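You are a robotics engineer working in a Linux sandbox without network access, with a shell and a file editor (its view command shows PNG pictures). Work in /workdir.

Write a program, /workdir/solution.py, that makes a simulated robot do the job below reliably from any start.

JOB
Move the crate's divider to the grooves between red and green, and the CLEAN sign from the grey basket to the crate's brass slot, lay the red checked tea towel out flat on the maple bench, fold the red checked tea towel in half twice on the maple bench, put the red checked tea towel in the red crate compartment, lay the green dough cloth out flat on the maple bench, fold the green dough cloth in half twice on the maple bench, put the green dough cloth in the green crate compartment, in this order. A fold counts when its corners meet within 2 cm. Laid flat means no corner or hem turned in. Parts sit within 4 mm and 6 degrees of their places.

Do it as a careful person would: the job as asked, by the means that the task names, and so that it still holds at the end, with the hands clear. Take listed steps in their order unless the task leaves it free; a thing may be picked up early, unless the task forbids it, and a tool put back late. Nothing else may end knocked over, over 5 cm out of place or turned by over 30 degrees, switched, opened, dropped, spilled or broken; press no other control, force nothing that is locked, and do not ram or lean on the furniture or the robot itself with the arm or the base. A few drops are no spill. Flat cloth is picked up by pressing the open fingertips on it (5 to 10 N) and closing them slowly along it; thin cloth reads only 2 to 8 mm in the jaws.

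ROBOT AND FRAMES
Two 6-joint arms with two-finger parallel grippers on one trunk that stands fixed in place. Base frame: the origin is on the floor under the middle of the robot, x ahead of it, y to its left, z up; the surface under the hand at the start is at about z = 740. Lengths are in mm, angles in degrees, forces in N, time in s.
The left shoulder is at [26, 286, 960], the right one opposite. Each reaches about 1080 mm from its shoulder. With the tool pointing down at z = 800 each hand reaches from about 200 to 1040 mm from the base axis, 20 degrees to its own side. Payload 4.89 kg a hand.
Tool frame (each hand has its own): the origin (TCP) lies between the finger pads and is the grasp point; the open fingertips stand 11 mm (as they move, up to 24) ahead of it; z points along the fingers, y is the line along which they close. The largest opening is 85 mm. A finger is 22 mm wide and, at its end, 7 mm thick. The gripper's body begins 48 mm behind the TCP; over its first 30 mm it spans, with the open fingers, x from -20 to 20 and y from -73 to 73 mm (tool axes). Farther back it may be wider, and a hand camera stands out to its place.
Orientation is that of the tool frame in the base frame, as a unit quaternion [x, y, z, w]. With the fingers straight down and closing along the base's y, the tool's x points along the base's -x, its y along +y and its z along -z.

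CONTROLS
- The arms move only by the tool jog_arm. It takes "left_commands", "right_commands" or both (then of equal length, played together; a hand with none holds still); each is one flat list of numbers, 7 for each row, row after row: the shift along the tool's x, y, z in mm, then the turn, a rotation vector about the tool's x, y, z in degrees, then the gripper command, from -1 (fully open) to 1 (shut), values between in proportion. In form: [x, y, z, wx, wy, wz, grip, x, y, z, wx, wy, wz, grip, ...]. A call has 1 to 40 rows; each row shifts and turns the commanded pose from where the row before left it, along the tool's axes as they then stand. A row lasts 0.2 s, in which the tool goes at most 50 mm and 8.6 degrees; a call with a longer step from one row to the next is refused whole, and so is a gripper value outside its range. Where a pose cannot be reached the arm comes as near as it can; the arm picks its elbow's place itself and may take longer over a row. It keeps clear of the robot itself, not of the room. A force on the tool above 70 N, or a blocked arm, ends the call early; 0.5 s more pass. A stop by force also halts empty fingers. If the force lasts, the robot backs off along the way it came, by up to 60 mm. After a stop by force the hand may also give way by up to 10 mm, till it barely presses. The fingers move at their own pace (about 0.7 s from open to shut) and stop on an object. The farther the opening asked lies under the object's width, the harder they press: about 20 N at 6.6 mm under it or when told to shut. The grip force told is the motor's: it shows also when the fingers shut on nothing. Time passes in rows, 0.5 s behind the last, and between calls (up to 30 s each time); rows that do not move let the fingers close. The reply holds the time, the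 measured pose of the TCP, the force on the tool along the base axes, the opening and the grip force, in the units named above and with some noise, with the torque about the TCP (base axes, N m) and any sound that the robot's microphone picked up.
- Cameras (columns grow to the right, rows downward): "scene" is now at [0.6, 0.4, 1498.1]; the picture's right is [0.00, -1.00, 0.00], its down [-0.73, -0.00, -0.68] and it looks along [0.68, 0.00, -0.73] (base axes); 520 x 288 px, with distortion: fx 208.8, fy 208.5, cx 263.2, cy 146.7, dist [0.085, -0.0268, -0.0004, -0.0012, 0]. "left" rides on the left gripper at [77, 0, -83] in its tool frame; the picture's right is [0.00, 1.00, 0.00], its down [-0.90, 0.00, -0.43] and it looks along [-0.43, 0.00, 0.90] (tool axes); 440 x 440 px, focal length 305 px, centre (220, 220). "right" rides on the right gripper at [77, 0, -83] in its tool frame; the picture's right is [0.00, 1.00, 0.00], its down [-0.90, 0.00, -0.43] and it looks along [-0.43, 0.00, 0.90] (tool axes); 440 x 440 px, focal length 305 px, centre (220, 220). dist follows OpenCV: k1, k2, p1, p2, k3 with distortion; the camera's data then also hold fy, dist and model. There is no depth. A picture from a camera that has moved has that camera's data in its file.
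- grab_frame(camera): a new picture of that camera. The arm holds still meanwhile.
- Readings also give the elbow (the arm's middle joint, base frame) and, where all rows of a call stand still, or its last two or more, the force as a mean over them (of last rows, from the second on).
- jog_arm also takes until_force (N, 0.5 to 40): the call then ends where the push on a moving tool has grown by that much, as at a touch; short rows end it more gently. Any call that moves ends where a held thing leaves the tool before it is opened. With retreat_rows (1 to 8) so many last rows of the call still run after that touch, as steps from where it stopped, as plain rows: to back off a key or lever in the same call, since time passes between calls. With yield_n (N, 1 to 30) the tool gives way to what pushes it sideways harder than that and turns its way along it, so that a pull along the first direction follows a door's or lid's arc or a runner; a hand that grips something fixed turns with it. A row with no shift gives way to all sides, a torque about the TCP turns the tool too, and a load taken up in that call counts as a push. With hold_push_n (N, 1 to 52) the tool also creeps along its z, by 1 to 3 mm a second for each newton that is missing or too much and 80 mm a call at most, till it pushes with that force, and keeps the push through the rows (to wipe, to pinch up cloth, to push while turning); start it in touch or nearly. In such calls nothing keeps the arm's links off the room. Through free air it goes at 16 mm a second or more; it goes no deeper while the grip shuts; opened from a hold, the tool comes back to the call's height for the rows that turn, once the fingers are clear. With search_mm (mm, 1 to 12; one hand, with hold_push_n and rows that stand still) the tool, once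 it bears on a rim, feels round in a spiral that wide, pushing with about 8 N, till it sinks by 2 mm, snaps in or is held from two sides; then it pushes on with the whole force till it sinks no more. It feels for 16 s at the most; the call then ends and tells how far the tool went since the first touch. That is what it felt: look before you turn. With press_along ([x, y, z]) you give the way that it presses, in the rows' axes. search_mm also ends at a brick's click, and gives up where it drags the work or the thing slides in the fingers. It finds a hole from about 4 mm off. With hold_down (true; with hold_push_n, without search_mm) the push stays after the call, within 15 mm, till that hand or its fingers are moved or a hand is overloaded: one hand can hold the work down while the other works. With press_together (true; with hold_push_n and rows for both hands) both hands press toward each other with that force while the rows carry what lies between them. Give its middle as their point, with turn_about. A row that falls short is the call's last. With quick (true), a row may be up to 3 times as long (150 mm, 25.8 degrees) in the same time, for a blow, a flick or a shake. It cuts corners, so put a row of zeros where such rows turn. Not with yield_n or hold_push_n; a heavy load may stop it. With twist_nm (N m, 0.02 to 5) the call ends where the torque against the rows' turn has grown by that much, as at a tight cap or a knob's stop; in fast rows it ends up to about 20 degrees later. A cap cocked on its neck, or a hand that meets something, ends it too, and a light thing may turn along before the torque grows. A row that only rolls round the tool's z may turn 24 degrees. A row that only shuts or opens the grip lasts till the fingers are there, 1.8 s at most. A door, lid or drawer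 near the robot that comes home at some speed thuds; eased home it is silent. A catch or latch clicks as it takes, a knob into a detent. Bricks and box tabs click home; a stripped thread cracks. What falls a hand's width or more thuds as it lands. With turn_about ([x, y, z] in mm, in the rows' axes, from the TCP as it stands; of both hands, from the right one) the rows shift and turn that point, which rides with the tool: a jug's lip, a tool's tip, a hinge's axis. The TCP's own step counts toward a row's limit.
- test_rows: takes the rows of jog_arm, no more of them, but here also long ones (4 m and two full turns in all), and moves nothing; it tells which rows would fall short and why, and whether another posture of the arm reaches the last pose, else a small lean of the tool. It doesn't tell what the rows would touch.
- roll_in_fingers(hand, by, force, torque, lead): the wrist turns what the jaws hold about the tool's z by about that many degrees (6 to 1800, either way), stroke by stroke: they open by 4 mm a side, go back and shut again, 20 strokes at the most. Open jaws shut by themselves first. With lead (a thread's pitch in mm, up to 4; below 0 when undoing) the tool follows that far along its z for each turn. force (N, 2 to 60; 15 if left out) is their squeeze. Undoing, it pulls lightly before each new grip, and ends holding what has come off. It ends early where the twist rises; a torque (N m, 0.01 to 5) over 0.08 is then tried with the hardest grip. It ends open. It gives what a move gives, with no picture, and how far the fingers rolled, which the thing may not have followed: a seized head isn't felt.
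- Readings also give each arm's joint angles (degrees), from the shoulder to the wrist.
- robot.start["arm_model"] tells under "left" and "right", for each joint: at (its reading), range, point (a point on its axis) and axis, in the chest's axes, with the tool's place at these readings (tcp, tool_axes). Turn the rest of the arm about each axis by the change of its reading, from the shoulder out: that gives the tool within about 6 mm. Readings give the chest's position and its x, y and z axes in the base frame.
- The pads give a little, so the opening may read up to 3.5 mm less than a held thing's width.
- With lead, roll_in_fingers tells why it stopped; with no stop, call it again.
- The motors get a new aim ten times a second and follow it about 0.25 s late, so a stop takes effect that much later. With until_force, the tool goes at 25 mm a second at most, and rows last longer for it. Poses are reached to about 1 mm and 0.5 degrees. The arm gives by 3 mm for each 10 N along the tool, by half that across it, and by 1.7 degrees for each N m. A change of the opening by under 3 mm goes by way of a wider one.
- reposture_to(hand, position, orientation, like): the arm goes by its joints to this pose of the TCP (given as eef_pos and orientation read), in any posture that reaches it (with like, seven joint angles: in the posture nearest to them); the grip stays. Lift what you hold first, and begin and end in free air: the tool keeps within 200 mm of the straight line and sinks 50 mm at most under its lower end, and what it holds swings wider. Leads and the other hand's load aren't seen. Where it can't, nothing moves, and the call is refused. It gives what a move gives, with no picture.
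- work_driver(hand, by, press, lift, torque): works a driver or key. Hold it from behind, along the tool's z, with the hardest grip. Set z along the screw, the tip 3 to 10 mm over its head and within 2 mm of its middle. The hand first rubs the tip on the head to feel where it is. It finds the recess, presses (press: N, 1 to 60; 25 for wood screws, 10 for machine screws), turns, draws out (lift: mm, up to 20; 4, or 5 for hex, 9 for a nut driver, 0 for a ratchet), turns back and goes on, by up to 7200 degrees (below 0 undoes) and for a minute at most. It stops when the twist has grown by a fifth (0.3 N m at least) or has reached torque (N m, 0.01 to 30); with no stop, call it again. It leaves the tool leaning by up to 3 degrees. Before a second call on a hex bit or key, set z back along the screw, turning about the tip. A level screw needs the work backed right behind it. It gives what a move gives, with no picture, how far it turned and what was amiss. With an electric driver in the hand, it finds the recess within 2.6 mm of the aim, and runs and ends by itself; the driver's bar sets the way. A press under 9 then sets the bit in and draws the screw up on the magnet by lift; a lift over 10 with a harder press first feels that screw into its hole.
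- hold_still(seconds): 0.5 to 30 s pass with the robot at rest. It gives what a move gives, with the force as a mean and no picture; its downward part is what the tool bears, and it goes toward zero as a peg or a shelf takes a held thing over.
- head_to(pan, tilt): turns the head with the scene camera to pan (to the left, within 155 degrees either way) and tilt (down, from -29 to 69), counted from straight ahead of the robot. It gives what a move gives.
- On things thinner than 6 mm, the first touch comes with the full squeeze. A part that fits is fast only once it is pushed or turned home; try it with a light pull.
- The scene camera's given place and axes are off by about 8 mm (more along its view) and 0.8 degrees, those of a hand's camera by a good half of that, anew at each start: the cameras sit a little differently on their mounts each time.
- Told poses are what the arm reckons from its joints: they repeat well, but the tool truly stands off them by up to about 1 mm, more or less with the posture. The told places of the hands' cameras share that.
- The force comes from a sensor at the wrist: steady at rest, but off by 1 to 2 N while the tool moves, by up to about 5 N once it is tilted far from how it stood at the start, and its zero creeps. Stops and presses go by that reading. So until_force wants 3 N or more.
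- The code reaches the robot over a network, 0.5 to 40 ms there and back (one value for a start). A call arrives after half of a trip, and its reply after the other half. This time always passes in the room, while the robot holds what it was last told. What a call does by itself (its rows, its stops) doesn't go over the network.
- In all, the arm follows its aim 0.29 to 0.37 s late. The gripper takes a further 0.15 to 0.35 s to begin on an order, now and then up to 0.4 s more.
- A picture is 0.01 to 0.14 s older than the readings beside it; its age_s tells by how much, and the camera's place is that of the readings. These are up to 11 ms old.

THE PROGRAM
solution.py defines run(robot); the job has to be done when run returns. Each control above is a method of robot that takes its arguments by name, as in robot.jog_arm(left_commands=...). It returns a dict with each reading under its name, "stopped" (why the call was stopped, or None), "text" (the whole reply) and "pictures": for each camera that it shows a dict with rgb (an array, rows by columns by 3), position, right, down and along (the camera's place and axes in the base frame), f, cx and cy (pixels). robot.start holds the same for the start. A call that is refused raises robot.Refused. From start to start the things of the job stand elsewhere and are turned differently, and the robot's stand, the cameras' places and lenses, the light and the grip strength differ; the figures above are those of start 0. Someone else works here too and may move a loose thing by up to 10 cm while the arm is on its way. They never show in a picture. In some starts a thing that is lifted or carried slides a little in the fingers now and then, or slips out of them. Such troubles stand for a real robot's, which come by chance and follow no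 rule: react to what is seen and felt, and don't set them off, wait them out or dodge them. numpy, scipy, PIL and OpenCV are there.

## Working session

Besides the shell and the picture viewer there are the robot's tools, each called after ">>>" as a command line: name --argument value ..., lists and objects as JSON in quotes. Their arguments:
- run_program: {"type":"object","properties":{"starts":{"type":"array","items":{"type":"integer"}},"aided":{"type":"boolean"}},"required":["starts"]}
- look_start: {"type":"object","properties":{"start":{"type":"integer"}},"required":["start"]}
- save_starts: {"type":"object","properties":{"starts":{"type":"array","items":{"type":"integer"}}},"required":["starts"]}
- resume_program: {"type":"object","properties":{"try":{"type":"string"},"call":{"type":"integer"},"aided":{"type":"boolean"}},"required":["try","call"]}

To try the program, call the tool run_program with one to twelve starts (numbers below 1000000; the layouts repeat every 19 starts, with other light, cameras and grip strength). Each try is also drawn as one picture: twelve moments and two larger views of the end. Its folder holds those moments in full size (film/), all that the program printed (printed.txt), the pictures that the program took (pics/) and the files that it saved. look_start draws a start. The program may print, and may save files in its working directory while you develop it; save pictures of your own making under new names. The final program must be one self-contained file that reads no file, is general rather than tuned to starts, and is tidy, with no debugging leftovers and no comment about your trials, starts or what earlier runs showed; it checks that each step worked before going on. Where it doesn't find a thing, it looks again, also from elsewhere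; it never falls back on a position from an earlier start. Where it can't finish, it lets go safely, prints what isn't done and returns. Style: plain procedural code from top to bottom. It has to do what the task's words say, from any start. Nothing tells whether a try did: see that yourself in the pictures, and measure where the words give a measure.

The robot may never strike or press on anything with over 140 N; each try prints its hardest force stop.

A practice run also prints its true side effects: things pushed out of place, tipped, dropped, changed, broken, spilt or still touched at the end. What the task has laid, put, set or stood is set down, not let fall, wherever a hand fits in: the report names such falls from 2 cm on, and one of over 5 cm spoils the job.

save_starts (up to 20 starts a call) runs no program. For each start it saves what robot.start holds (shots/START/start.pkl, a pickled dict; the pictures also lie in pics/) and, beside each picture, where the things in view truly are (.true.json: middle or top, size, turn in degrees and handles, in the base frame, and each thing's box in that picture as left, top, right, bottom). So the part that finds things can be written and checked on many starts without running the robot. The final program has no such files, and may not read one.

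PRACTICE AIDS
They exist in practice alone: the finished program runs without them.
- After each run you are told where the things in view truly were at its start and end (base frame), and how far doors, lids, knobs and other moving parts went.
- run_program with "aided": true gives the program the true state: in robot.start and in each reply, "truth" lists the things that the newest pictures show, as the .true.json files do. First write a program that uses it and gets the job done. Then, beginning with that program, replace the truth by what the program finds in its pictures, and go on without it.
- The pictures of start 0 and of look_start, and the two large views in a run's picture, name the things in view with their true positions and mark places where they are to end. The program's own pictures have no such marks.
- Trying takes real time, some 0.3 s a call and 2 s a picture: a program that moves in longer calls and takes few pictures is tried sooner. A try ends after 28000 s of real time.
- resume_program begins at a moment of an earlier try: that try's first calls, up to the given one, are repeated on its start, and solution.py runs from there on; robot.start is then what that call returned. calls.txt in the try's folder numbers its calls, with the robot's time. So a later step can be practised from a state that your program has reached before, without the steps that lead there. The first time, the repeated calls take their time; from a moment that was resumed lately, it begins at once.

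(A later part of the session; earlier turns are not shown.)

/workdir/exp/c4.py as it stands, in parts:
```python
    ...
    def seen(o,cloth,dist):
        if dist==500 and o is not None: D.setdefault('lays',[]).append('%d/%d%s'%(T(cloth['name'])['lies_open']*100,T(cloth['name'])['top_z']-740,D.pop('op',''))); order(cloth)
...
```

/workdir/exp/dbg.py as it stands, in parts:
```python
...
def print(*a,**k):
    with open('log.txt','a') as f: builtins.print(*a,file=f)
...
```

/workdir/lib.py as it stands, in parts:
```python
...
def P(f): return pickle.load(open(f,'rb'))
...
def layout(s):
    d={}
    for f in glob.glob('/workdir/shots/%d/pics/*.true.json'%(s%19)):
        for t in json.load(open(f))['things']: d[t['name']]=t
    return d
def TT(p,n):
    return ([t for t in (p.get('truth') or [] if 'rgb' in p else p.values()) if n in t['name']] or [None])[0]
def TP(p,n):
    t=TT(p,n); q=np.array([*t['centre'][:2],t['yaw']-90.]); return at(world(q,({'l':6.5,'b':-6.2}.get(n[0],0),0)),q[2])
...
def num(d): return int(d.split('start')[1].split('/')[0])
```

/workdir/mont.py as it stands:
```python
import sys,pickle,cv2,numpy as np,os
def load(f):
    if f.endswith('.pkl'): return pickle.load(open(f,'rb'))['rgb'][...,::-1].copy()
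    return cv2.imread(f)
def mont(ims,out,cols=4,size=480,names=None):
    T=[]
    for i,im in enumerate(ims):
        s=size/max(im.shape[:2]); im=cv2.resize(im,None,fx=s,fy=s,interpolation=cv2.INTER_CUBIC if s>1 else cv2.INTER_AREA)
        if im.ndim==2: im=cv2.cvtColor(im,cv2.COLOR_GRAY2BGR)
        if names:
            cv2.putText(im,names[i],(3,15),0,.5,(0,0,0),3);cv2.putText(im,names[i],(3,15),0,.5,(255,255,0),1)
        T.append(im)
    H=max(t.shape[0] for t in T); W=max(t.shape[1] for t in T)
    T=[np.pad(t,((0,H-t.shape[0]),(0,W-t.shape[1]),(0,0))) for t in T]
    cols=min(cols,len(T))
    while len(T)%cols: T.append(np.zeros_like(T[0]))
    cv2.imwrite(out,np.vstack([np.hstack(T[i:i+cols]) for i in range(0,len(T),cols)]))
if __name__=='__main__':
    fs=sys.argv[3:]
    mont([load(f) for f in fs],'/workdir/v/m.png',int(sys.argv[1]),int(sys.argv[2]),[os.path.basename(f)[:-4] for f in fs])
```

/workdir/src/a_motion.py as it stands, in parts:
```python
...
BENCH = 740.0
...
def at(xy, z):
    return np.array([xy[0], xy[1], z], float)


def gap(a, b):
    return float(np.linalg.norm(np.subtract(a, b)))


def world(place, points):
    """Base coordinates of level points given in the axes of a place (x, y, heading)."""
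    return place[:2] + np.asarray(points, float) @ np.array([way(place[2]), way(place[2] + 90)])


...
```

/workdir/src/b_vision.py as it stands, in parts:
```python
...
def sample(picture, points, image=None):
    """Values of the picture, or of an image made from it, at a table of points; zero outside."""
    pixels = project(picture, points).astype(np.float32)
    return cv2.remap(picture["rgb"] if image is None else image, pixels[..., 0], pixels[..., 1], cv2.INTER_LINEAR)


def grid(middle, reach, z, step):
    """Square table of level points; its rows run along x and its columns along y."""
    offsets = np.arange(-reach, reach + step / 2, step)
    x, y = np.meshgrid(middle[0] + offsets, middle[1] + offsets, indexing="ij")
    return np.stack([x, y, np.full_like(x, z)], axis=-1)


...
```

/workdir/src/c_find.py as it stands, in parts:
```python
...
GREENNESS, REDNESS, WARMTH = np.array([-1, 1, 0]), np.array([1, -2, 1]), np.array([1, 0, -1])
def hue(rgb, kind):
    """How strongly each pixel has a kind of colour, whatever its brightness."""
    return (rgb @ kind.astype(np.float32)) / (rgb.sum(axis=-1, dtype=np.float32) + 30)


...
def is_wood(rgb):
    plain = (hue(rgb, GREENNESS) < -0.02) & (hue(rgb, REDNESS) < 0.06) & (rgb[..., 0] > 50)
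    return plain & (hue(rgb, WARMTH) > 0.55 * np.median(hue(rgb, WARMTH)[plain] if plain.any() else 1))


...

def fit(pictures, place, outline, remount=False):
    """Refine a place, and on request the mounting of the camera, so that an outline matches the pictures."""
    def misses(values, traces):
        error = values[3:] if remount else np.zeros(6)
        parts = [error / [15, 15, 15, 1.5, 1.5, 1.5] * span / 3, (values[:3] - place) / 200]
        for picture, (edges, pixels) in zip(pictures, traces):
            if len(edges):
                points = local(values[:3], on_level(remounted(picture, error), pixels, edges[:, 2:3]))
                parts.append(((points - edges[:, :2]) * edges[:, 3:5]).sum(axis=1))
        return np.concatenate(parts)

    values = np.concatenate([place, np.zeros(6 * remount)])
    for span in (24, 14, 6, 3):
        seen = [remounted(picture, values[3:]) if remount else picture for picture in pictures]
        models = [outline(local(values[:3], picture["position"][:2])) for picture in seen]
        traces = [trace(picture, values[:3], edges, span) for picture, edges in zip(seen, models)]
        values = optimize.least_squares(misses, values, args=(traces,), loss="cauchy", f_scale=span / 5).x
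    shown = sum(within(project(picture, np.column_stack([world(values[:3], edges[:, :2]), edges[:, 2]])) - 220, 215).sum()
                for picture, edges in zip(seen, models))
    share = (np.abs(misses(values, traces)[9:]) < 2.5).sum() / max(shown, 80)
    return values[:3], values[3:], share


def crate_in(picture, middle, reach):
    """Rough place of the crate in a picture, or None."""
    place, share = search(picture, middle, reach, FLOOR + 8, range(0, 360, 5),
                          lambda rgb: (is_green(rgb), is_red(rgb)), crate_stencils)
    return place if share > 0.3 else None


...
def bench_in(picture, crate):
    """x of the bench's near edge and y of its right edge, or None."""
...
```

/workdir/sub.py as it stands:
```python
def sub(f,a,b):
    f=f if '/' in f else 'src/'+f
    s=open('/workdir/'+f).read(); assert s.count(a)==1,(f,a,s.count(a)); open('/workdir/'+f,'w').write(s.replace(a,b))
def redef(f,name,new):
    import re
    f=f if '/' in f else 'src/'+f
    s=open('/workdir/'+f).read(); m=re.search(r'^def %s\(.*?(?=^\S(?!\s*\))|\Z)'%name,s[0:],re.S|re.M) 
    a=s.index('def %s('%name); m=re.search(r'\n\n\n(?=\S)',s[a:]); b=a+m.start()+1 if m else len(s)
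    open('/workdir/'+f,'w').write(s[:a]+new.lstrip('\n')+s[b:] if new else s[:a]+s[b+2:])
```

View /workdir/v/m.png

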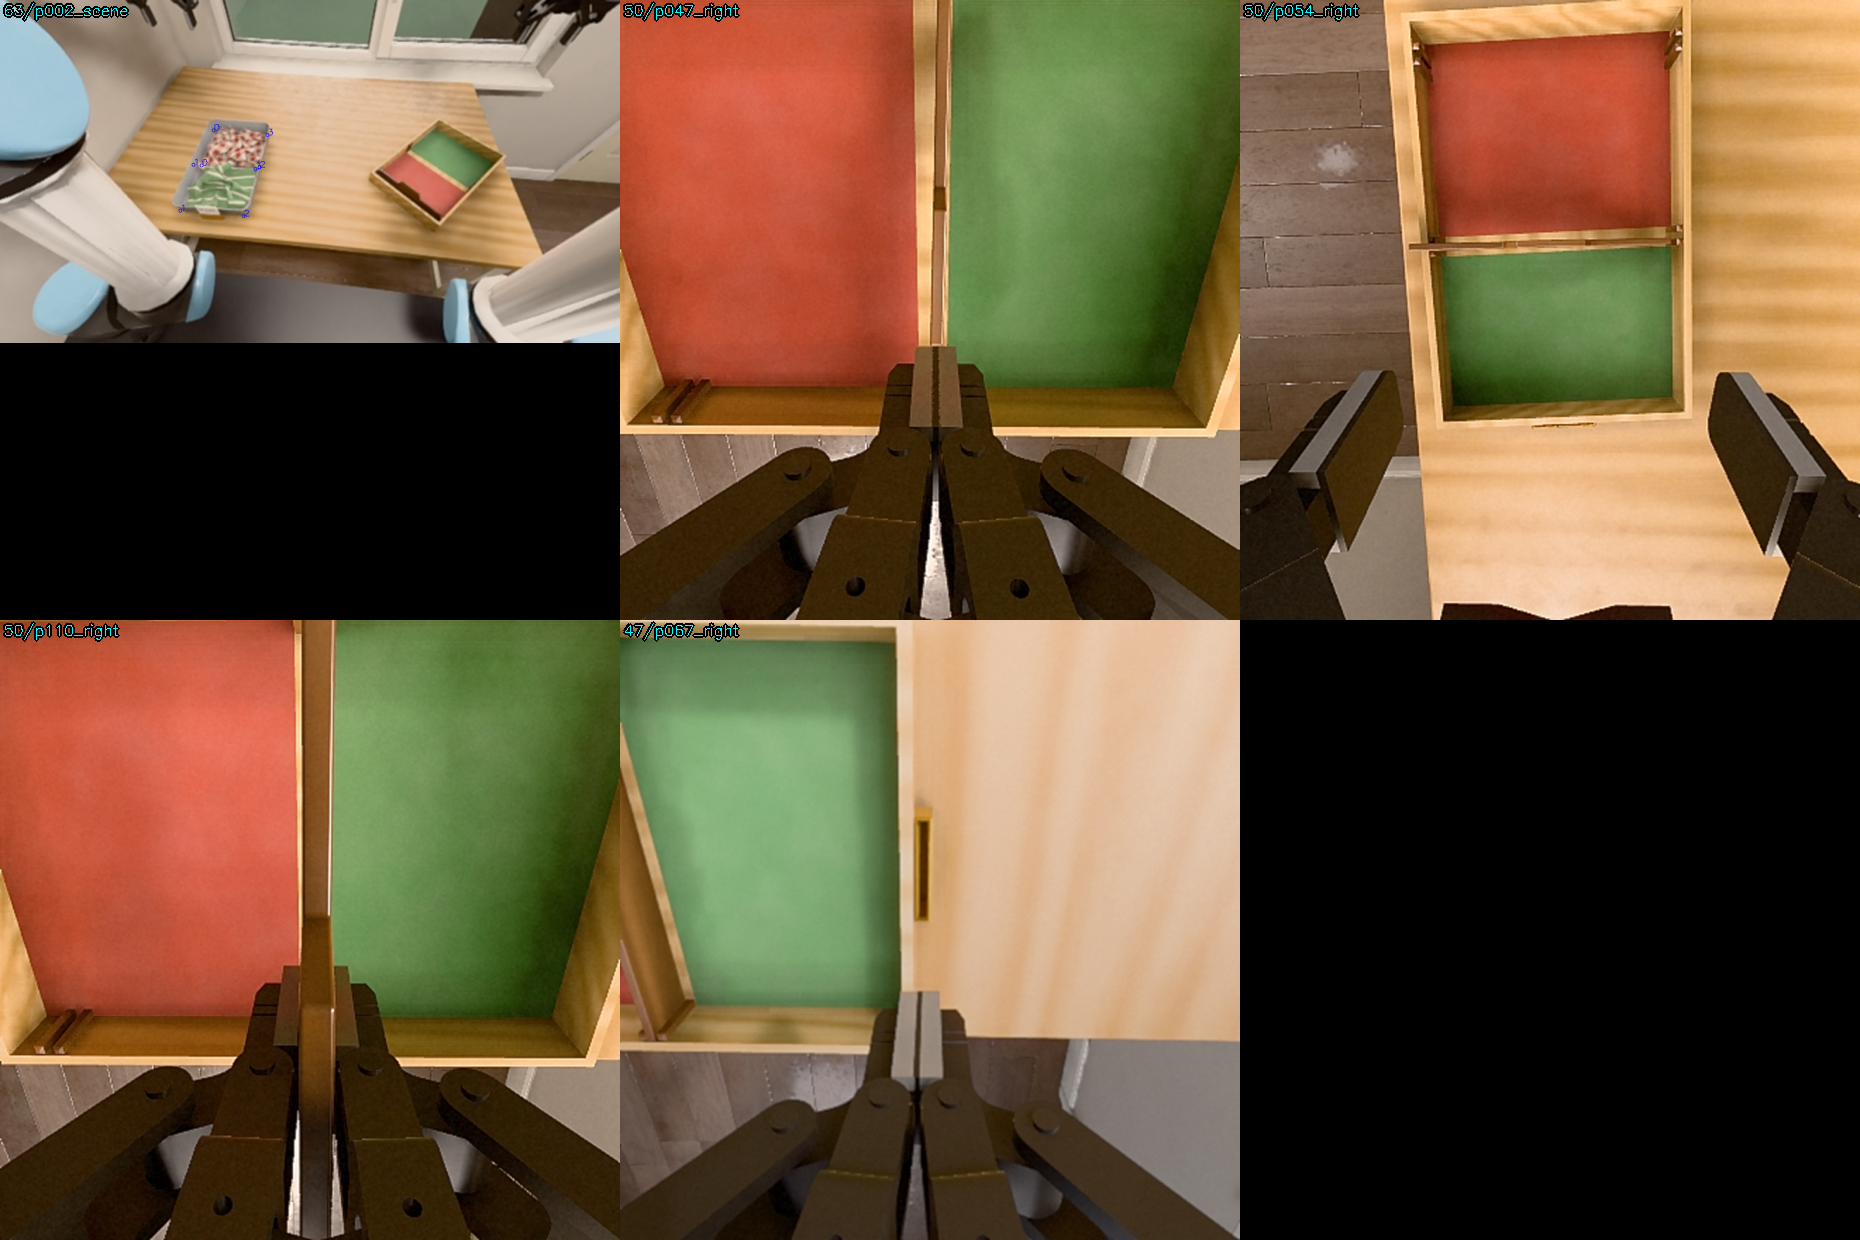

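```bash
cd /workdir && grep '^  #' runs/051_start50/log.txt | cut -c1-100 | head -24; grep '^  #[345]' runs/045_start44/log.txt | cut -c1-100|head; python3 - <<'E'
exec(open('/workdir/lib.py').read())
for d in ['051_start50','045_start44','050_start65','051_start47']:
  for f in sorted(glob.glob('runs/%s/p*right.pkl'%d)):
    p=P(f)
    if 'hover' in p['who']:
        q,R=p['poses']['right']
        for n in ('divider','sign'):
            t=TT(p,n)
            if t and gap(t['centre'],q)<90: print(d,f[-13:-10],n,((t['centre']-q)@R).round(1),{k:v for k,v in t.items() if k not in('name','centre','box','size','yaw','corners')})
ims=[]
for f in ['051_start63','051_start50']:
    p=P('runs/%s/p002_scene.pkl'%f); table = grid((750, -100), 900, BENCH, 5); rgb = sample(p, table)
    wood = is_wood(rgb) & (rgb[..., 0] > 0.62 * np.median(rgb[130:170, 170:230, 0]))
    ims+=[rgb[::-1,::-1,::-1].copy(),np.dstack([wood[::-1,::-1]*255]*3).astype(np.uint8)]
mont(ims,'v/m.png',4,300)
print({tuple(TT(layout(s),'bench')['size']) for s in range(19)})
E
```

```text
  #39 jog 8r 3s t=65 r [584.9, -438.3, 821.4] F[0.1, 0.7, 1.8] o6.0 g33.3 stopped in row 5 (right ha
  #41 jog 9r 4s t=70 r [497.4, -443.4, 799.4] F[0.6, 0.1, 0.5] o6.0 g32.5 stopped in row 9 (right ha
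  #45 jog 9r 4s t=77 r [585.3, -440.7, 925.5] F[-0.1, 0.2, -0.6] o0.0 g27.5 stopped in row 9 (right 
  #51 jog 28r 5s t=88 r [586.6, -441.3, 860.8] F[0.2, 0.3, 1.1] o0.0 g27.1 stopped in row 24 (right 
  #63 jog 8r 4s t=116 r [586.3, -433.2, 800.4] F[0.5, -0.6, 1.1] o6.0 g32.2 stopped in row 8 (right 
  #67 jog 3r 2s t=120 r [586.7, -433.5, 844.5] F[0.2, 0.2, 0.9] o6.0 g32.5 stopped in row 2 (right h
  #79 jog 8r 3s t=147 r [586.8, -433.3, 834.0] F[0.7, 0.1, 0.4] o6.0 g32.9 stopped in row 3 (right h
  #81 jog 9r 3s t=151 r [495.9, -437.6, 812.3] F[0.8, -0.6, 1.3] o6.0 g32.5 stopped in row 8 (right 
  #89 jog 8r 3s t=169 r [585.7, -433.2, 820.2] F[0.9, -1.1, 0.3] o6.0 g32.7 stopped in row 6 (right 
  #90 jog 8r 3s t=171 r [505.7, -437.1, 888.7] F[-0.8, 0.4, 1.0] o0.0 g27.5 stopped in row 8 (right 
  #101 jog 28r 6s t=191 r [586.9, -436.2, 860.3] F[0.2, -0.2, 1.7] o0.0 g27.5 stopped in row 24 (rig
  #117 jog 3r 3s t=224 r [587.0, -433.6, 841.2] F[0.9, 0.1, 1.0] o6.0 g32.9 stopped in row 3 (right 
  #119 jog 22r 3s t=228 r [586.9, -433.6, 841.2] F[0.5, -0.4, 1.3] o6.0 g32.1 stopped in row 10 (rig
  #35 jog 8r 1s t=52 r [405.5, -433.8, 855.6] F[0.6, 0.6, 0.5] o0.0 g28.3 stopped in row 2 (right ha
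  #57 jog 2r 1s t=98 r [579.9, -435.9, 835.0] F[0.1, 0.3, 0.3] o0.0 g31.0 stopped in row 2 (right ha
051_start50 036 divider [-0.5 -0.7 21.9] {'tilt': 0, 'foot_top_z': [870.0, 937.0]}
051_start50 060 divider [-9.3 -0.9 -1.5] {'tilt': 11, 'foot_top_z': [870.0, 982.0]}
051_start50 076 divider [-2.9 -0.8 -0.8] {'tilt': 11, 'foot_top_z': [871.0, 981.0]}
051_start50 086 divider [-4.  -0.9 21.5] {'tilt': 0, 'foot_top_z': [870.0, 937.0]}
051_start50 110 divider [-4.2 -0.2  0.1] {'tilt': 10, 'foot_top_z': [871.0, 980.0]}
045_start44 050 divider [ 0.8 -0.3 20.1] {'tilt': 0, 'foot_top_z': [871.0, 939.0]}
045_start44 073 sign [ 0.1  0.3 40.5] {'tilt': 0, 'foot_top_z': [870.0, 940.0]}
050_start65 036 divider [-0.4 -0.2 20.7] {'tilt': 0, 'foot_top_z': [871.0, 938.0]}
050_start65 076 sign [-0.5 -0.  41.9] {'tilt': 0, 'foot_top_z': [863.0, 934.0]}
051_start47 036 divider [ 1.6 -0.4 26.3] {'tilt': 0, 'foot_top_z': [865.0, 932.0]}
{(1360.0, 830.0)}
```

View /workdir/v/m.png

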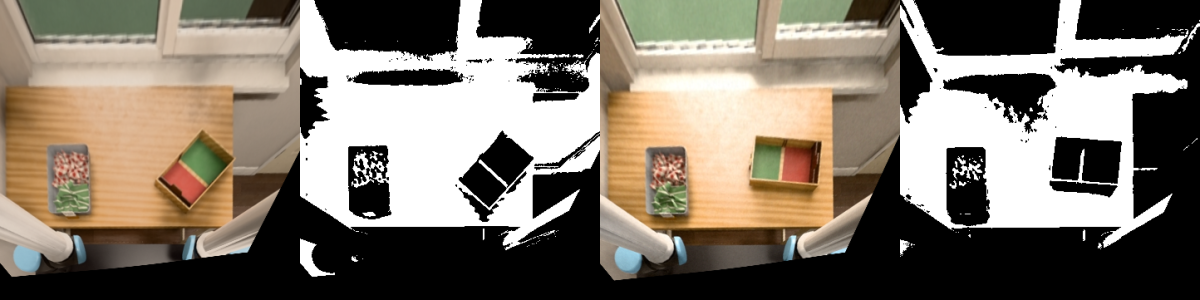

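```bash
cd /workdir
python3 - <<'E'
from sub import *
sub('c_find.py','''    wood = is_wood(rgb) & (rgb[..., 0] > 0.62 * np.median(rgb[130:170, 170:230, 0]))
''','''    usual = np.median(rgb[130:170, 170:230], axis=(0, 1))
    wood = is_wood(rgb) & (rgb[..., 0] > 0.62 * usual[0]) & (hue(rgb, WARMTH) > 0.75 * hue(usual, WARMTH))
''')
exec(open('/workdir/lib.py').read())
out=[];seen=set()
for f in sorted(glob.glob('runs/0[3-5]*/p002_scene.pkl'))+sorted(glob.glob('shots/*/start.pkl')):
    s=num(f) if 'runs' in f else -1-int(f.split('/')[1])
    if s in seen: continue
    seen.add(s); p=P(f)
    if s<0: p=p['pictures']['scene']; s=-1-s
    c=crate_in(p,(750,-100),500); L=layout(s); b=TT(L,'bench')
    if c is None: continue
    r=bench_in(p,c); out.append((s,*((r+(TP(L,'linen')-c)[:2]-(np.array(b['top'][:2])-np.array(b['size'][:2])[::-1]/2)) if r is not None else (999,999))))
o=np.array(out); print(len(o),np.percentile(o[:,1:],(0,5,50,95,100),axis=0).T,o[np.abs(o[:,1:]).max(1)>30])
print({k:v for k,v in TT(layout(0),'divider').items() if k!='box'})
ims=[]
p=P('runs/051_start47/p004_right.pkl');
for f in sorted(glob.glob('runs/051_start47/p01*_right.pkl'))+sorted(glob.glob('runs/051_start42/p01*_right.pkl'))[:1]:
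    p=P(f); c=TP(p,'linen'); G=np.array([[at(world(c,(-171,v)),z) for v in np.arange(-140,140,.5)] for z in np.arange(830,730,-.5)]); ims.append(sample(p,G)[...,::-1])
for f in sorted(glob.glob('runs/051_start47/p0[01]*_left.pkl'))[1:3]:
    p=P(f); c=TP(p,'basket'); G=np.array([[at(world(c,(199,v)),z) for v in np.arange(-140,140,.5)] for z in np.arange(830,730,-.5)]); ims.append(sample(p,G)[...,::-1])
fl=cv2.imread(sorted(glob.glob('runs/051_start47/film/*'))[-1]); print(fl.shape)
a=np.vstack(ims); cv2.imwrite('v/m.png',a)
E
```

```text
74 [[-26.8 -22.3  -7.7   7.2  12.8]
 [-19.3 -15.5  -3.   12.   51.1]] [[95.   7.1 51.1]]
{'name': 'crate divider', 'centre': [576.0, -529.0, 779.0], 'size': [241.0, 6.0, 66.0], 'yaw': 109.0, 'tilt': 0, 'foot_top_z': [746.0, 812.0]}
(400, 640, 3)
```

View /workdir/v/m.png

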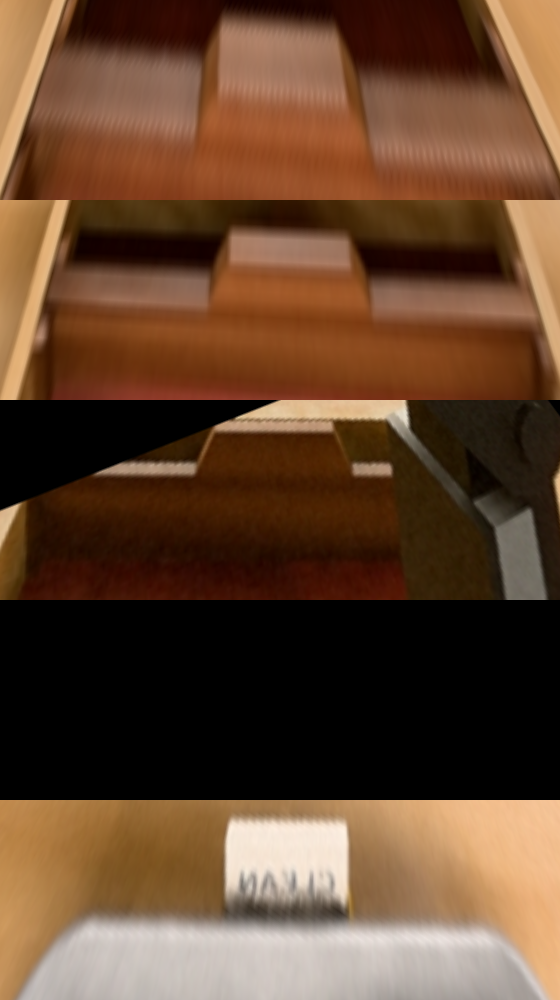

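```bash
cd /workdir && wc -l src/*.py && cat src/a_motion.py src/b_vision.py
```

```text
  239 src/a_motion.py
   76 src/b_vision.py
  238 src/c_find.py
  177 src/d_crate.py
  123 src/e_see.py
  116 src/f_cloth.py
  136 src/g_flat.py
  166 src/h_fold.py
   47 src/i_main.py
 1318 total
"""Refit the linen crate (divider, CLEAN sign), then lay out, fold and stow two cloths."""
import itertools

import cv2
import numpy as np
from scipy import ndimage, optimize
from scipy.spatial.transform import Rotation

HANDS = ("left", "right")
UP = np.array([0.0, 0.0, 1.0])
OPEN = 85.0
BENCH = 740.0
CLEAR = 880.0
TIPS = 24.0
CAMERA = np.array([77.0, 0.0, -83.0])
state = {}


# ---------------------------------------------------------------- geometry

def unit(v):
    return np.asarray(v, float) / max(np.linalg.norm(v), 1e-9)


def way(angle):
    """Level unit vector for a heading in degrees."""
    return np.array([np.cos(np.radians(angle)), np.sin(np.radians(angle))])


def heading(v):
    return float(np.degrees(np.arctan2(v[1], v[0])))


def wrap(angle):
    return (angle + 180.0) % 360.0 - 180.0


def across(v):
    return np.array([-v[1], v[0]])


def at(xy, z):
    return np.array([xy[0], xy[1], z], float)


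def gap(a, b):
    return float(np.linalg.norm(np.subtract(a, b)))


def world(place, points):
    """Base coordinates of level points given in the axes of a place (x, y, heading)."""
    return place[:2] + np.asarray(points, float) @ np.array([way(place[2]), way(place[2] + 90)])


def local(place, points):
    return (np.asarray(points, float) - place[:2]) @ np.array([way(place[2]), way(place[2] + 90)]).T


def turn(vector):
    """Rotation matrix of a rotation vector in degrees."""
    return cv2.Rodrigues(np.radians(np.asarray(vector, float)))[0]


def turn_between(first, second):
    """Rotation vector in degrees, in the axes of the first orientation, that leads to the second."""
    return Rotation.from_matrix(first.T @ second).as_rotvec(degrees=True)


def leaning(lean, toward):
    """Rotation that leans downward fingers toward a heading."""
    return turn(at(way(toward - 90) * lean, 0))


def tool(yaw=0.0, lean=0.0):
    """Orientation of a hand whose camera faces a heading and whose fingers lean the same way."""
    return leaning(lean, yaw) @ turn(UP * yaw) @ np.diag([-1.0, 1.0, -1.0])


# ---------------------------------------------------------------- the arms' reach

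def measure_arm(model, chest):
    """Link lengths of one arm, from the model that the robot tells."""
    point, axis, tcp = np.array(model["point"]), np.array(model["axis"]), np.array(model["tcp"])

    def link(a, b):
        return np.linalg.norm(np.cross(b - a, axis[1]))

    wrist = point[5] + axis[5] * ((tcp - point[5]) @ axis[5])
    return {"base": point[0] + chest, "upper": link(point[1], point[3]), "fore": link(point[3], point[4]),
            "aside": (wrist - point[0]) @ axis[1], "wrist": link(point[4], wrist), "hand": gap(wrist, tcp)}


def posture(hand, position, orientation):
    """The arm's joints in space for a pose, its wrist roll, and how many mm of reach it has to spare."""
    arm = state["arms"][hand]
    fingers = orientation[:, 2]
    wrist = position - arm["hand"] * fingers
    out = wrist - arm["base"]
    radius = np.hypot(out[0], out[1])
    swing = heading(out) - np.degrees(np.arcsin(np.clip(arm["aside"] / radius, -1, 1)))
    ahead, side = at(way(swing), 0), at(way(swing + 90), 0)
    link = unit(ahead * -fingers[2] + UP * (fingers @ ahead))
    knuckle = wrist - arm["wrist"] * link - arm["aside"] * side
    span = knuckle - arm["base"]
    length = np.linalg.norm(span)
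    rise = np.arctan2(span[2], span @ ahead) + np.arccos(
        np.clip((arm["upper"] ** 2 + length ** 2 - arm["fore"] ** 2) / (2 * arm["upper"] * length), -1, 1))
    elbow = arm["base"] + arm["upper"] * (np.cos(rise) * ahead + np.sin(rise) * UP)
    roll = np.degrees(np.arctan2(-orientation[:, 1] @ link, -orientation[:, 0] @ link))
    spare = min(arm["upper"] + arm["fore"] - 8 - length, length - 180, radius - abs(arm["aside"]) - 90,
                (168 - abs(roll)) * 5, (0.9 - abs(fingers @ side)) * 1000)
    return {"spare": spare, "roll": roll,
            "joints": [elbow, knuckle, wrist - arm["wrist"] * link, wrist, position - 70 * fingers]}


def spare(hand, position, orientation):
    return posture(hand, position, orientation)["spare"]


def bearing(hand, xy):
    """Heading from the arm's base to a place."""
    return heading(np.asarray(xy)[:2] - state["arms"][hand]["base"][:2])


def sweep(hand, start, goal, count):
    """Poses from one pose to another, along which the wrist rolls the way that its range allows."""
    rolls = [posture(hand, *end)["roll"] for end in (start, goal)]
    poses = []
    for part in np.linspace(0, 1, count + 1)[1:]:
        position = start[0] + (goal[0] - start[0]) * part
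        fingers = unit(start[1][:, 2] + (goal[1][:, 2] - start[1][:, 2]) * part)
        facing = leaning(np.degrees(np.arccos(min(-fingers[2], 1))), heading(fingers)) @ tool()
        excess = posture(hand, position, facing)["roll"] - (rolls[0] + (rolls[1] - rolls[0]) * part)
        poses.append((position, facing @ turn(UP * excess)))
    return poses


# ---------------------------------------------------------------- moving

def pose(hand):
    reply = state["reply"]
    return np.array(reply[hand + "_eef_pos"], float), Rotation.from_quat(reply[hand + "_orientation"]).as_matrix()


def opening(hand):
    return state["reply"][hand + "_opening"]


def force(hand):
    return np.array(state["reply"][hand + "_wrist_force"], float)


def grip_value(width):
    return float(np.clip(1 - 2 * width / OPEN, -1, 1))


def play(rows, **options):
    """Send rows for one or both hands, in as many calls as they need. Tells why it stopped, or None."""
    for first in range(0, max(map(len, rows.values())), 40):
        commands = {hand + "_commands": [float(x) for row in some[first:first + 40] for x in row]
                    for hand, some in rows.items()}
        state["reply"] = state["robot"].jog_arm(**commands, **options)
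        if state["reply"]["stopped"]:
            return state["reply"]["stopped"]
        if "out of reach" in state["reply"]["text"]:
            return "out of reach"
    return None


def move(paths, speed=240.0, rest=0, **options):
    """Lead hands together through waypoints (position, orientation, opening); None keeps a value."""
    now = {hand: pose(hand) for hand in paths}
    rows = {hand: [] for hand in paths}
    for index in range(max(map(len, paths.values()))):
        legs, count = {}, 0
        for hand, path in paths.items():
            position, orientation, width = path[index] if index < len(path) else (None, None, None)
            here, facing = now[hand]
            position = here if position is None else position
            orientation = facing if orientation is None else orientation
            spin = turn_between(facing, orientation)
            legs[hand] = (position - here, facing, spin)
            now[hand] = (position, orientation)
            if width is not None and width != state["width"][hand]:
                state["width"][hand], count = width, max(count, 1)
            need = max(gap(position, here) / (0.2 * speed), np.linalg.norm(spin) / 8.4)
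            count = max(count, int(np.ceil(need - 1e-3)))
        for hand, (shift, facing, spin) in legs.items():
            for step in range(count):
                axes = facing @ turn(spin * step / count)
                rows[hand].append([*(axes.T @ shift / count), *(spin / count), grip_value(state["width"][hand])])
    for hand in paths:
        rows[hand] += [[0.0] * 6 + [grip_value(state["width"][hand])]] * rest
    return play(rows, **options)


def set_jaws(widths, steps=1, rest=2, **options):
    """Bring the fingers of hands that stand still to new openings, over a number of rows."""
    rows = {}
    for hand, width in widths.items():
        ramp = list(np.linspace(state["width"][hand], width, steps + 1)[1:]) + [width] * rest
        rows[hand] = [[0.0] * 6 + [grip_value(w)] for w in ramp]
        state["width"][hand] = width
    return play(rows, **options)


def slipped(stop):
    return bool(stop) and "left the tool" in stop


def travel(goals, width=None, height=CLEAR, rest=0):
    """Take hands through free air to poses (position, orientation)."""
    for _ in range(3):
        ends, count = {}, 1
        for hand, (position, orientation) in goals.items():
            here, facing = pose(hand)
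            ends[hand] = (at(here, max(here[2], height)), facing), (at(position, max(position[2], height)), orientation)
            turns = [facing] + [facing for _, facing in sweep(hand, *ends[hand], 6)]
            spin = 6 * max(np.linalg.norm(turn_between(a, b)) for a, b in zip(turns, turns[1:]))
            count = max(count, int(np.ceil(max(spin / 8.1, gap(ends[hand][0][0], ends[hand][1][0]) / 47))))
        paths = {hand: [(*ends[hand][0], None)] + [(*step, width) for step in sweep(hand, *ends[hand], count) + [goal]]
                 for hand, goal in goals.items()}
        if not slipped(move(paths, rest=rest)):
            return


def parked(hand):
    return at((430, 400 if hand == "left" else -400), 1130), tool()


def wake(robot):
    """Note what the robot tells of itself at the start."""
    start = robot.start
    state.clear()
    state.update(robot=robot, reply=start, width={hand: OPEN for hand in HANDS}, filled=[],
                 mounts={camera: np.zeros(6) for camera in (*HANDS, "scene")})
    state["arms"] = {hand: measure_arm(start["arm_model"][hand], np.array(start["chest position"]))
                     for hand in HANDS}



# ---------------------------------------------------------------- cameras

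def lens(picture):
    matrix = np.array([[picture["f"], 0, picture["cx"]], [0, picture.get("fy", picture["f"]), picture["cy"]], [0, 0, 1]])
    return matrix, np.array(picture.get("dist", np.zeros(5)), float)


def axes_of(picture):
    return np.array([picture["right"], picture["down"], picture["along"]], float).T


def project(picture, points):
    """Pixels at which points of the base frame show; far outside the picture for those behind it."""
    seen = (np.asarray(points, float) - picture["position"]) @ axes_of(picture)
    matrix, (k1, k2, p1, p2, k3) = lens(picture)
    depth = np.maximum(seen[..., 2], 1e-3)
    x, y = seen[..., 0] / depth, seen[..., 1] / depth
    r = np.minimum(x * x + y * y, 2.6)
    swell = 1 + r * (k1 + r * (k2 + r * k3))
    x, y = x * swell + 2 * p1 * x * y + p2 * (r + 2 * x * x), y * swell + p1 * (r + 2 * y * y) + 2 * p2 * x * y
    pixels = np.stack([x * matrix[0, 0] + matrix[0, 2], y * matrix[1, 1] + matrix[1, 2]], axis=-1) - 0.5
    return np.where(seen[..., 2:] > 1, np.clip(pixels, -1e4, 1e4), -1e4)


def rays(picture, pixels):
    flat = cv2.undistortPoints(np.reshape(np.asarray(pixels, float) + 0.5, (-1, 1, 2)), *lens(picture))[:, 0]
    return np.column_stack([flat, np.ones(len(flat))]) @ axes_of(picture).T


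def on_level(picture, pixels, z):
    """Places (x, y) at height z that show at these pixels."""
    out = rays(picture, pixels)
    return np.array(picture["position"][:2]) + out[:, :2] * (z - picture["position"][2]) / np.minimum(out[:, 2:], -1e-3)


def sample(picture, points, image=None):
    """Values of the picture, or of an image made from it, at a table of points; zero outside."""
    pixels = project(picture, points).astype(np.float32)
    return cv2.remap(picture["rgb"] if image is None else image, pixels[..., 0], pixels[..., 1], cv2.INTER_LINEAR)


def grid(middle, reach, z, step):
    """Square table of level points; its rows run along x and its columns along y."""
    offsets = np.arange(-reach, reach + step / 2, step)
    x, y = np.meshgrid(middle[0] + offsets, middle[1] + offsets, indexing="ij")
    return np.stack([x, y, np.full_like(x, z)], axis=-1)


def remounted(picture, error):
    """The picture with its camera shifted and turned in its own axes."""
    axes = axes_of(picture)
    right, down, along = (axes @ turn(error[3:])).T
    return {**picture, "position": picture["position"] + axes @ error[:3], "right": right, "down": down, "along": along}


def photo(camera):
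    return remounted(state["robot"].grab_frame(camera=camera)["pictures"][camera], state["mounts"][camera])


def viewpoint(hand, target, distance, swing=0.0):
    """Pose from which a hand's camera sees a point clear of the fingers, as steeply as the arm allows."""
    outward = bearing(hand, target)
    yaw = outward + swing
    for tilt in range(0, 61, 5):
        orientation = leaning(tilt, outward) @ tool(yaw, -17)
        position = target - orientation @ (CAMERA + distance * unit([-0.29, 0, 0.96]))
        if spare(hand, position, orientation) > 12:
            break
    return position, orientation


def look(hand, target, distance, swing=0.0):
    travel({hand: viewpoint(hand, target, distance, swing)}, OPEN, rest=2)
    return photo(hand)
```

```bash
cd /workdir && cat src/c_find.py
```

```text
# ---------------------------------------------------------------- finding the bench, the crate and the basket
# A place is (x, y, heading). The crate's lies between the middle grooves and points to the green end;
# the basket's lies in its middle and points to the sign's pocket.

FLOOR, CRATE_RIM, BASKET_RIM = 746.0, 790.0, 795.0
RED, GREEN = -1, 1
CRATE_ENDS = {RED: 200.0, GREEN: 176.0}
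CRATE_SIDE = 122.0
CRATE_WALL = 7.0
BASKET_HALF = np.array([192.3, 117.5])
STRIP, END_GROOVES = 10.0, -174.0
SLOT, POCKET = 188.5, 199.2
DIVIDER_HALF, DIVIDER_TOP, SIGN_TOP = 120.5, 812.0, 816.0
GREENNESS, REDNESS, WARMTH = np.array([-1, 1, 0]), np.array([1, -2, 1]), np.array([1, 0, -1])


def hue(rgb, kind):
    """How strongly each pixel has a kind of colour, whatever its brightness."""
    return (rgb @ kind.astype(np.float32)) / (rgb.sum(axis=-1, dtype=np.float32) + 30)


def is_green(rgb):
    return (hue(rgb, GREENNESS) > 0.035) & (rgb[..., 1] > 1.08 * rgb[..., 2])


def is_red(rgb):
    return (hue(rgb, REDNESS) > 0.16) & (rgb[..., 2] > 0.4 * rgb[..., 1])


def is_wood(rgb):
    plain = (hue(rgb, GREENNESS) < -0.02) & (hue(rgb, REDNESS) < 0.06) & (rgb[..., 0] > 50)
    return plain & (hue(rgb, WARMTH) > 0.55 * np.median(hue(rgb, WARMTH)[plain] if plain.any() else 1))


def within(points, half):
    return (np.abs(points) < half).all(axis=-1)


def search(picture, middle, reach, z, angles, layers, stencils):
    """Place at which stencils best match layers of the picture seen from above, and the share that matches."""
    table = grid(middle, reach + 270, z, 6)
    seen = [layer.astype(np.float32) for layer in layers(sample(picture, table))]
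    best = (-np.inf, None)
    for angle in angles:
        shapes = [shape.astype(np.float32) for shape in
                  stencils(local(np.array([0, 0, angle]), grid((0, 0), 270, z, 6)[..., :2]))]
        score = sum(cv2.matchTemplate(layer, shape, cv2.TM_CCORR) for layer, shape in zip(seen, shapes))
        row, column = np.unravel_index(score.argmax(), score.shape)
        share = score.max() / sum(shape.clip(0).sum() for shape in shapes)
        if share > best[0]:
            best = (share, at(table[row + 45, column + 45], angle))
    return best[1], best[0]


def crate_stencils(points):
    inside = np.array([CRATE_ENDS[GREEN], CRATE_SIDE])
    return [2.0 * (within(points, inside) & (side * points[..., 0] > 0)) - within(points, inside + 35)
            for side in (GREEN, RED)]


def basket_stencils(points):
    return [1.0 * within(points, BASKET_HALF + 22) - 2.0 * within(points, BASKET_HALF) + 0.9 * within(points, BASKET_HALF - 25)]


def crate_edges(eye):
    """Rows (u, v, z, outward u, outward v, colour) on the outlines of the painted floors, as seen from a place."""
    width = CRATE_SIDE
    rows = []
    for side, length in CRATE_ENDS.items():
        for v in np.arange(-108, 109, 6):
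            if state["divider"] is None or side * state["divider"] < 50:
                rows.append((side * length, v, FLOOR if side * eye[0] < length else CRATE_RIM, side, 0, side))
            if state["divider"] == END_GROOVES or side * eye[0] > 25:
                rows.append((side * STRIP, v, FLOOR, -side, 0, side))
        for u, wall in itertools.product(np.arange(24, 150, 5), (1, -1)):
            rows.append((side * u, wall * width, FLOOR if wall * eye[1] < width else CRATE_RIM, 0, wall, side))
    return np.array([row for row in rows if row[5] == GREEN or not state["filled"]], float)


def basket_edges(eye):
    """Rows like those of the crate, on the outline of the basket's rim against the bench."""
    length, width = BASKET_HALF
    rows = []
    for side in (1, -1):
        if side * eye[1] < width + 20:
            rows += [(u, side * width, BASKET_RIM, 0, side, 0) for u in np.arange(-160, 161, 8)]
        if side * eye[0] < length + 20:
            rows += [(side * length, v, BASKET_RIM, side, 0, 0) for v in np.arange(-88, 89, 4) if side < 0 or abs(v) > 44]
    return np.array(rows, float)


def trace(picture, place, edges, span):
    """Those edges that show within a span of where a place puts them, and their pixels."""
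    steps = np.linspace(-span - 4, span + 4, 81)
    lines = world(place, edges[:, None, :2] + edges[:, None, 3:5] * steps[:, None])
    lines = np.dstack([lines, np.repeat(edges[:, 2:3], len(steps), axis=1)])
    rgb = sample(picture, lines, picture["rgb"].astype(np.float32))
    colour = edges[:, 5:]
    light = rgb.sum(axis=-1).mean(axis=1, keepdims=True) + 30
    value = np.select([colour > 0, colour < 0], [rgb @ GREENNESS / light, rgb @ REDNESS / light], -hue(rgb, WARMTH))
    pitch = steps[1] - steps[0]
    fall = -ndimage.gaussian_filter1d(value, 1.5 / pitch, order=1, mode="nearest") / pitch
    peak = fall[:, 1:-1].argmax(axis=1) + 1
    before, top, after = (fall[np.arange(len(edges)), peak + k] for k in (-1, 0, 1))
    offset = steps[peak] + pitch * np.clip((after - before) / (4 * top - 2 * before - 2 * after + 1e-9), -1, 1)
    good = (top > 0.012) & (np.abs(offset) < span) & (rgb.max(axis=-1).min(axis=1) > 5)
    found = np.column_stack([world(place, edges[:, :2] + edges[:, 3:5] * offset[:, None]), edges[:, 2]])
    return edges[good], project(picture, found[good])


def fit(pictures, place, outline, remount=False):
    """Refine a place, and on request the mounting of the camera, so that an outline matches the pictures."""
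    def misses(values, traces):
        error = values[3:] if remount else np.zeros(6)
        parts = [error / [15, 15, 15, 1.5, 1.5, 1.5] * span / 3, (values[:3] - place) / 200]
        for picture, (edges, pixels) in zip(pictures, traces):
            if len(edges):
                points = local(values[:3], on_level(remounted(picture, error), pixels, edges[:, 2:3]))
                parts.append(((points - edges[:, :2]) * edges[:, 3:5]).sum(axis=1))
        return np.concatenate(parts)

    values = np.concatenate([place, np.zeros(6 * remount)])
    for span in (24, 14, 6, 3):
        seen = [remounted(picture, values[3:]) if remount else picture for picture in pictures]
        models = [outline(local(values[:3], picture["position"][:2])) for picture in seen]
        traces = [trace(picture, values[:3], edges, span) for picture, edges in zip(seen, models)]
        values = optimize.least_squares(misses, values, args=(traces,), loss="cauchy", f_scale=span / 5).x
    shown = sum(within(project(picture, np.column_stack([world(values[:3], edges[:, :2]), edges[:, 2]])) - 220, 215).sum()
                for picture, edges in zip(seen, models))
    share = (np.abs(misses(values, traces)[9:]) < 2.5).sum() / max(shown, 80)
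    return values[:3], values[3:], share


def crate_in(picture, middle, reach):
    """Rough place of the crate in a picture, or None."""
    place, share = search(picture, middle, reach, FLOOR + 8, range(0, 360, 5),
                          lambda rgb: (is_green(rgb), is_red(rgb)), crate_stencils)
    return place if share > 0.3 else None


def basket_in(picture, middle, reach):
    """Rough place of the basket in a picture, or None."""
    place, share = search(picture, middle, reach, BASKET_RIM - 10, range(90, 270, 4),
                          lambda rgb: (is_wood(rgb),), basket_stencils)
    return place if share > 0.15 else None


def bench_in(picture, crate):
    """x of the bench's near edge and y of its right edge, or None."""
    table = grid((750, -100), 900, BENCH, 5)
    rgb = sample(picture, table)
    usual = np.median(rgb[130:170, 170:230], axis=(0, 1))
    wood = is_wood(rgb) & (rgb[..., 0] > 0.62 * usual[0]) & (hue(rgb, WARMTH) > 0.75 * hue(usual, WARMTH))
    wood |= within(local(crate, table[..., :2]), (215, 140))
    stencil = np.full((56, 136), -2.0, np.float32)
    stencil[16:, 16:] = 1
    score = cv2.matchTemplate(wood.astype(np.float32), stencil, cv2.TM_CCORR)[:140, :150]
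    row, column = np.unravel_index(score.argmax(), score.shape)
    return table[row + 16, column + 16, :2] if score.max() > 0.25 * (stencil > 0).sum() else None


def near_edge_in(picture, middle):
    """x of the bench's near edge round about a place, or None."""
    table = grid(middle, 45, BENCH, 0.5)
    light = ndimage.gaussian_filter1d(np.median(sample(picture, table)[..., 0], axis=1), 3, order=1)
    return table[light.argmax(), 0, 0] if light.max() > 3 else None


def divider_in(picture, crate):
    """In which grooves the divider stands, as u along the crate, or None."""
    def band(us, z, half):
        return sample(picture, np.array([[at(world(crate, (u, v)), z) for v in np.linspace(-half, half, 19)] for u in us]))

    if not is_red(band([END_GROOVES - 8, END_GROOVES - 14], FLOOR, 90)).mean() > 0.4:
        return END_GROOVES
    plate, strip = band([0], CRATE_RIM, 100), band([-STRIP + 3, STRIP - 3], FLOOR, 100)
    floors = is_red(band([-30, -50], FLOOR, 90)).mean() + is_green(band([30, 50], FLOOR, 90)).mean()
    return 0 if floors > 1.6 and np.median(plate[..., 1]) < 0.9 * np.median(strip[..., 1], axis=1).max() else None


THINGS = {"crate": ("right", crate_in, crate_edges), "basket": ("left", basket_in, basket_edges)}


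def overview():
    """Rough places of the bench's corner, the crate and the basket, from the head's camera."""
    for pan, aside in ((None, 400), (0, 330), (-20, 450), (20, 450)):
        travel({hand: (at((600, side * aside), 1200), tool()) for hand, side in zip(HANDS, (1, -1))}, OPEN, rest=1)
        if pan is not None:
            state["robot"].head_to(pan=pan, tilt=48)
        picture = photo("scene")
        found = {"crate": crate_in(picture, (750, -100), 500), "basket": basket_in(picture, (650, 330), 330)}
        found["bench"] = None if found["crate"] is None else bench_in(picture, found["crate"])
        if all(place is not None for place in found.values()):
            return found
    raise RuntimeError("the " + " and the ".join(name for name in found if found[name] is None) + " cannot be seen")


def survey():
    """Find the bench, the crate and the basket, and learn from them how the hands' cameras sit."""
    for extra in (0, 60, 120):
        rough = overview()
        state["divider"] = END_GROOVES
        pictures = {name: [] for name in THINGS}
        for yaw, distance, aside in ((-70, 510, 0), (0, 340, 100), (0, 340, -100), (70, 450, 0)):
            travel({hand: viewpoint(hand, at(rough[name][:2] + (aside, 0), 765), distance + extra, yaw)
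                    for name, (hand, _, _) in THINGS.items()}, rest=2)
            for name, (hand, _, _) in THINGS.items():
                state["mounts"][hand] = np.zeros(6)
                pictures[name].append(photo(hand))
        shares = []
        for name, (hand, finder, outline) in THINGS.items():
            place = finder(pictures[name][0], rough[name], 130)
            state[name], state["mounts"][hand], share = fit(
                pictures[name], rough[name] if place is None else place, outline, remount=True)
            shares.append(share)
        if min(shares) > 0.8:
            state["bench"] = rough["bench"] + (state["crate"] - rough["crate"])[:2]
            state["homes"] = {name: state[name] for name in THINGS}
            return
    raise RuntimeError("the crate and the basket cannot be measured")


def find(name):
    """Look for the crate or the basket from above and note its place. Gives the picture."""
    hand, finder, outline = THINGS[name]
    middle = state[name]
    for yaw, distance in ((0, 440), (50, 520), (-50, 500), (0, 480)):
        picture = look(hand, at(middle, 765), distance, yaw)
        place = finder(picture, middle, 150)
        if place is not None:
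            place, _, share = fit([picture], place, outline)
            if share > 0.4 and gap(place[:2], middle[:2]) < 60:
                state[name] = place
                return picture
        middle = overview()[name] if place is None else place
    raise RuntimeError(f"the {name} cannot be found")
```

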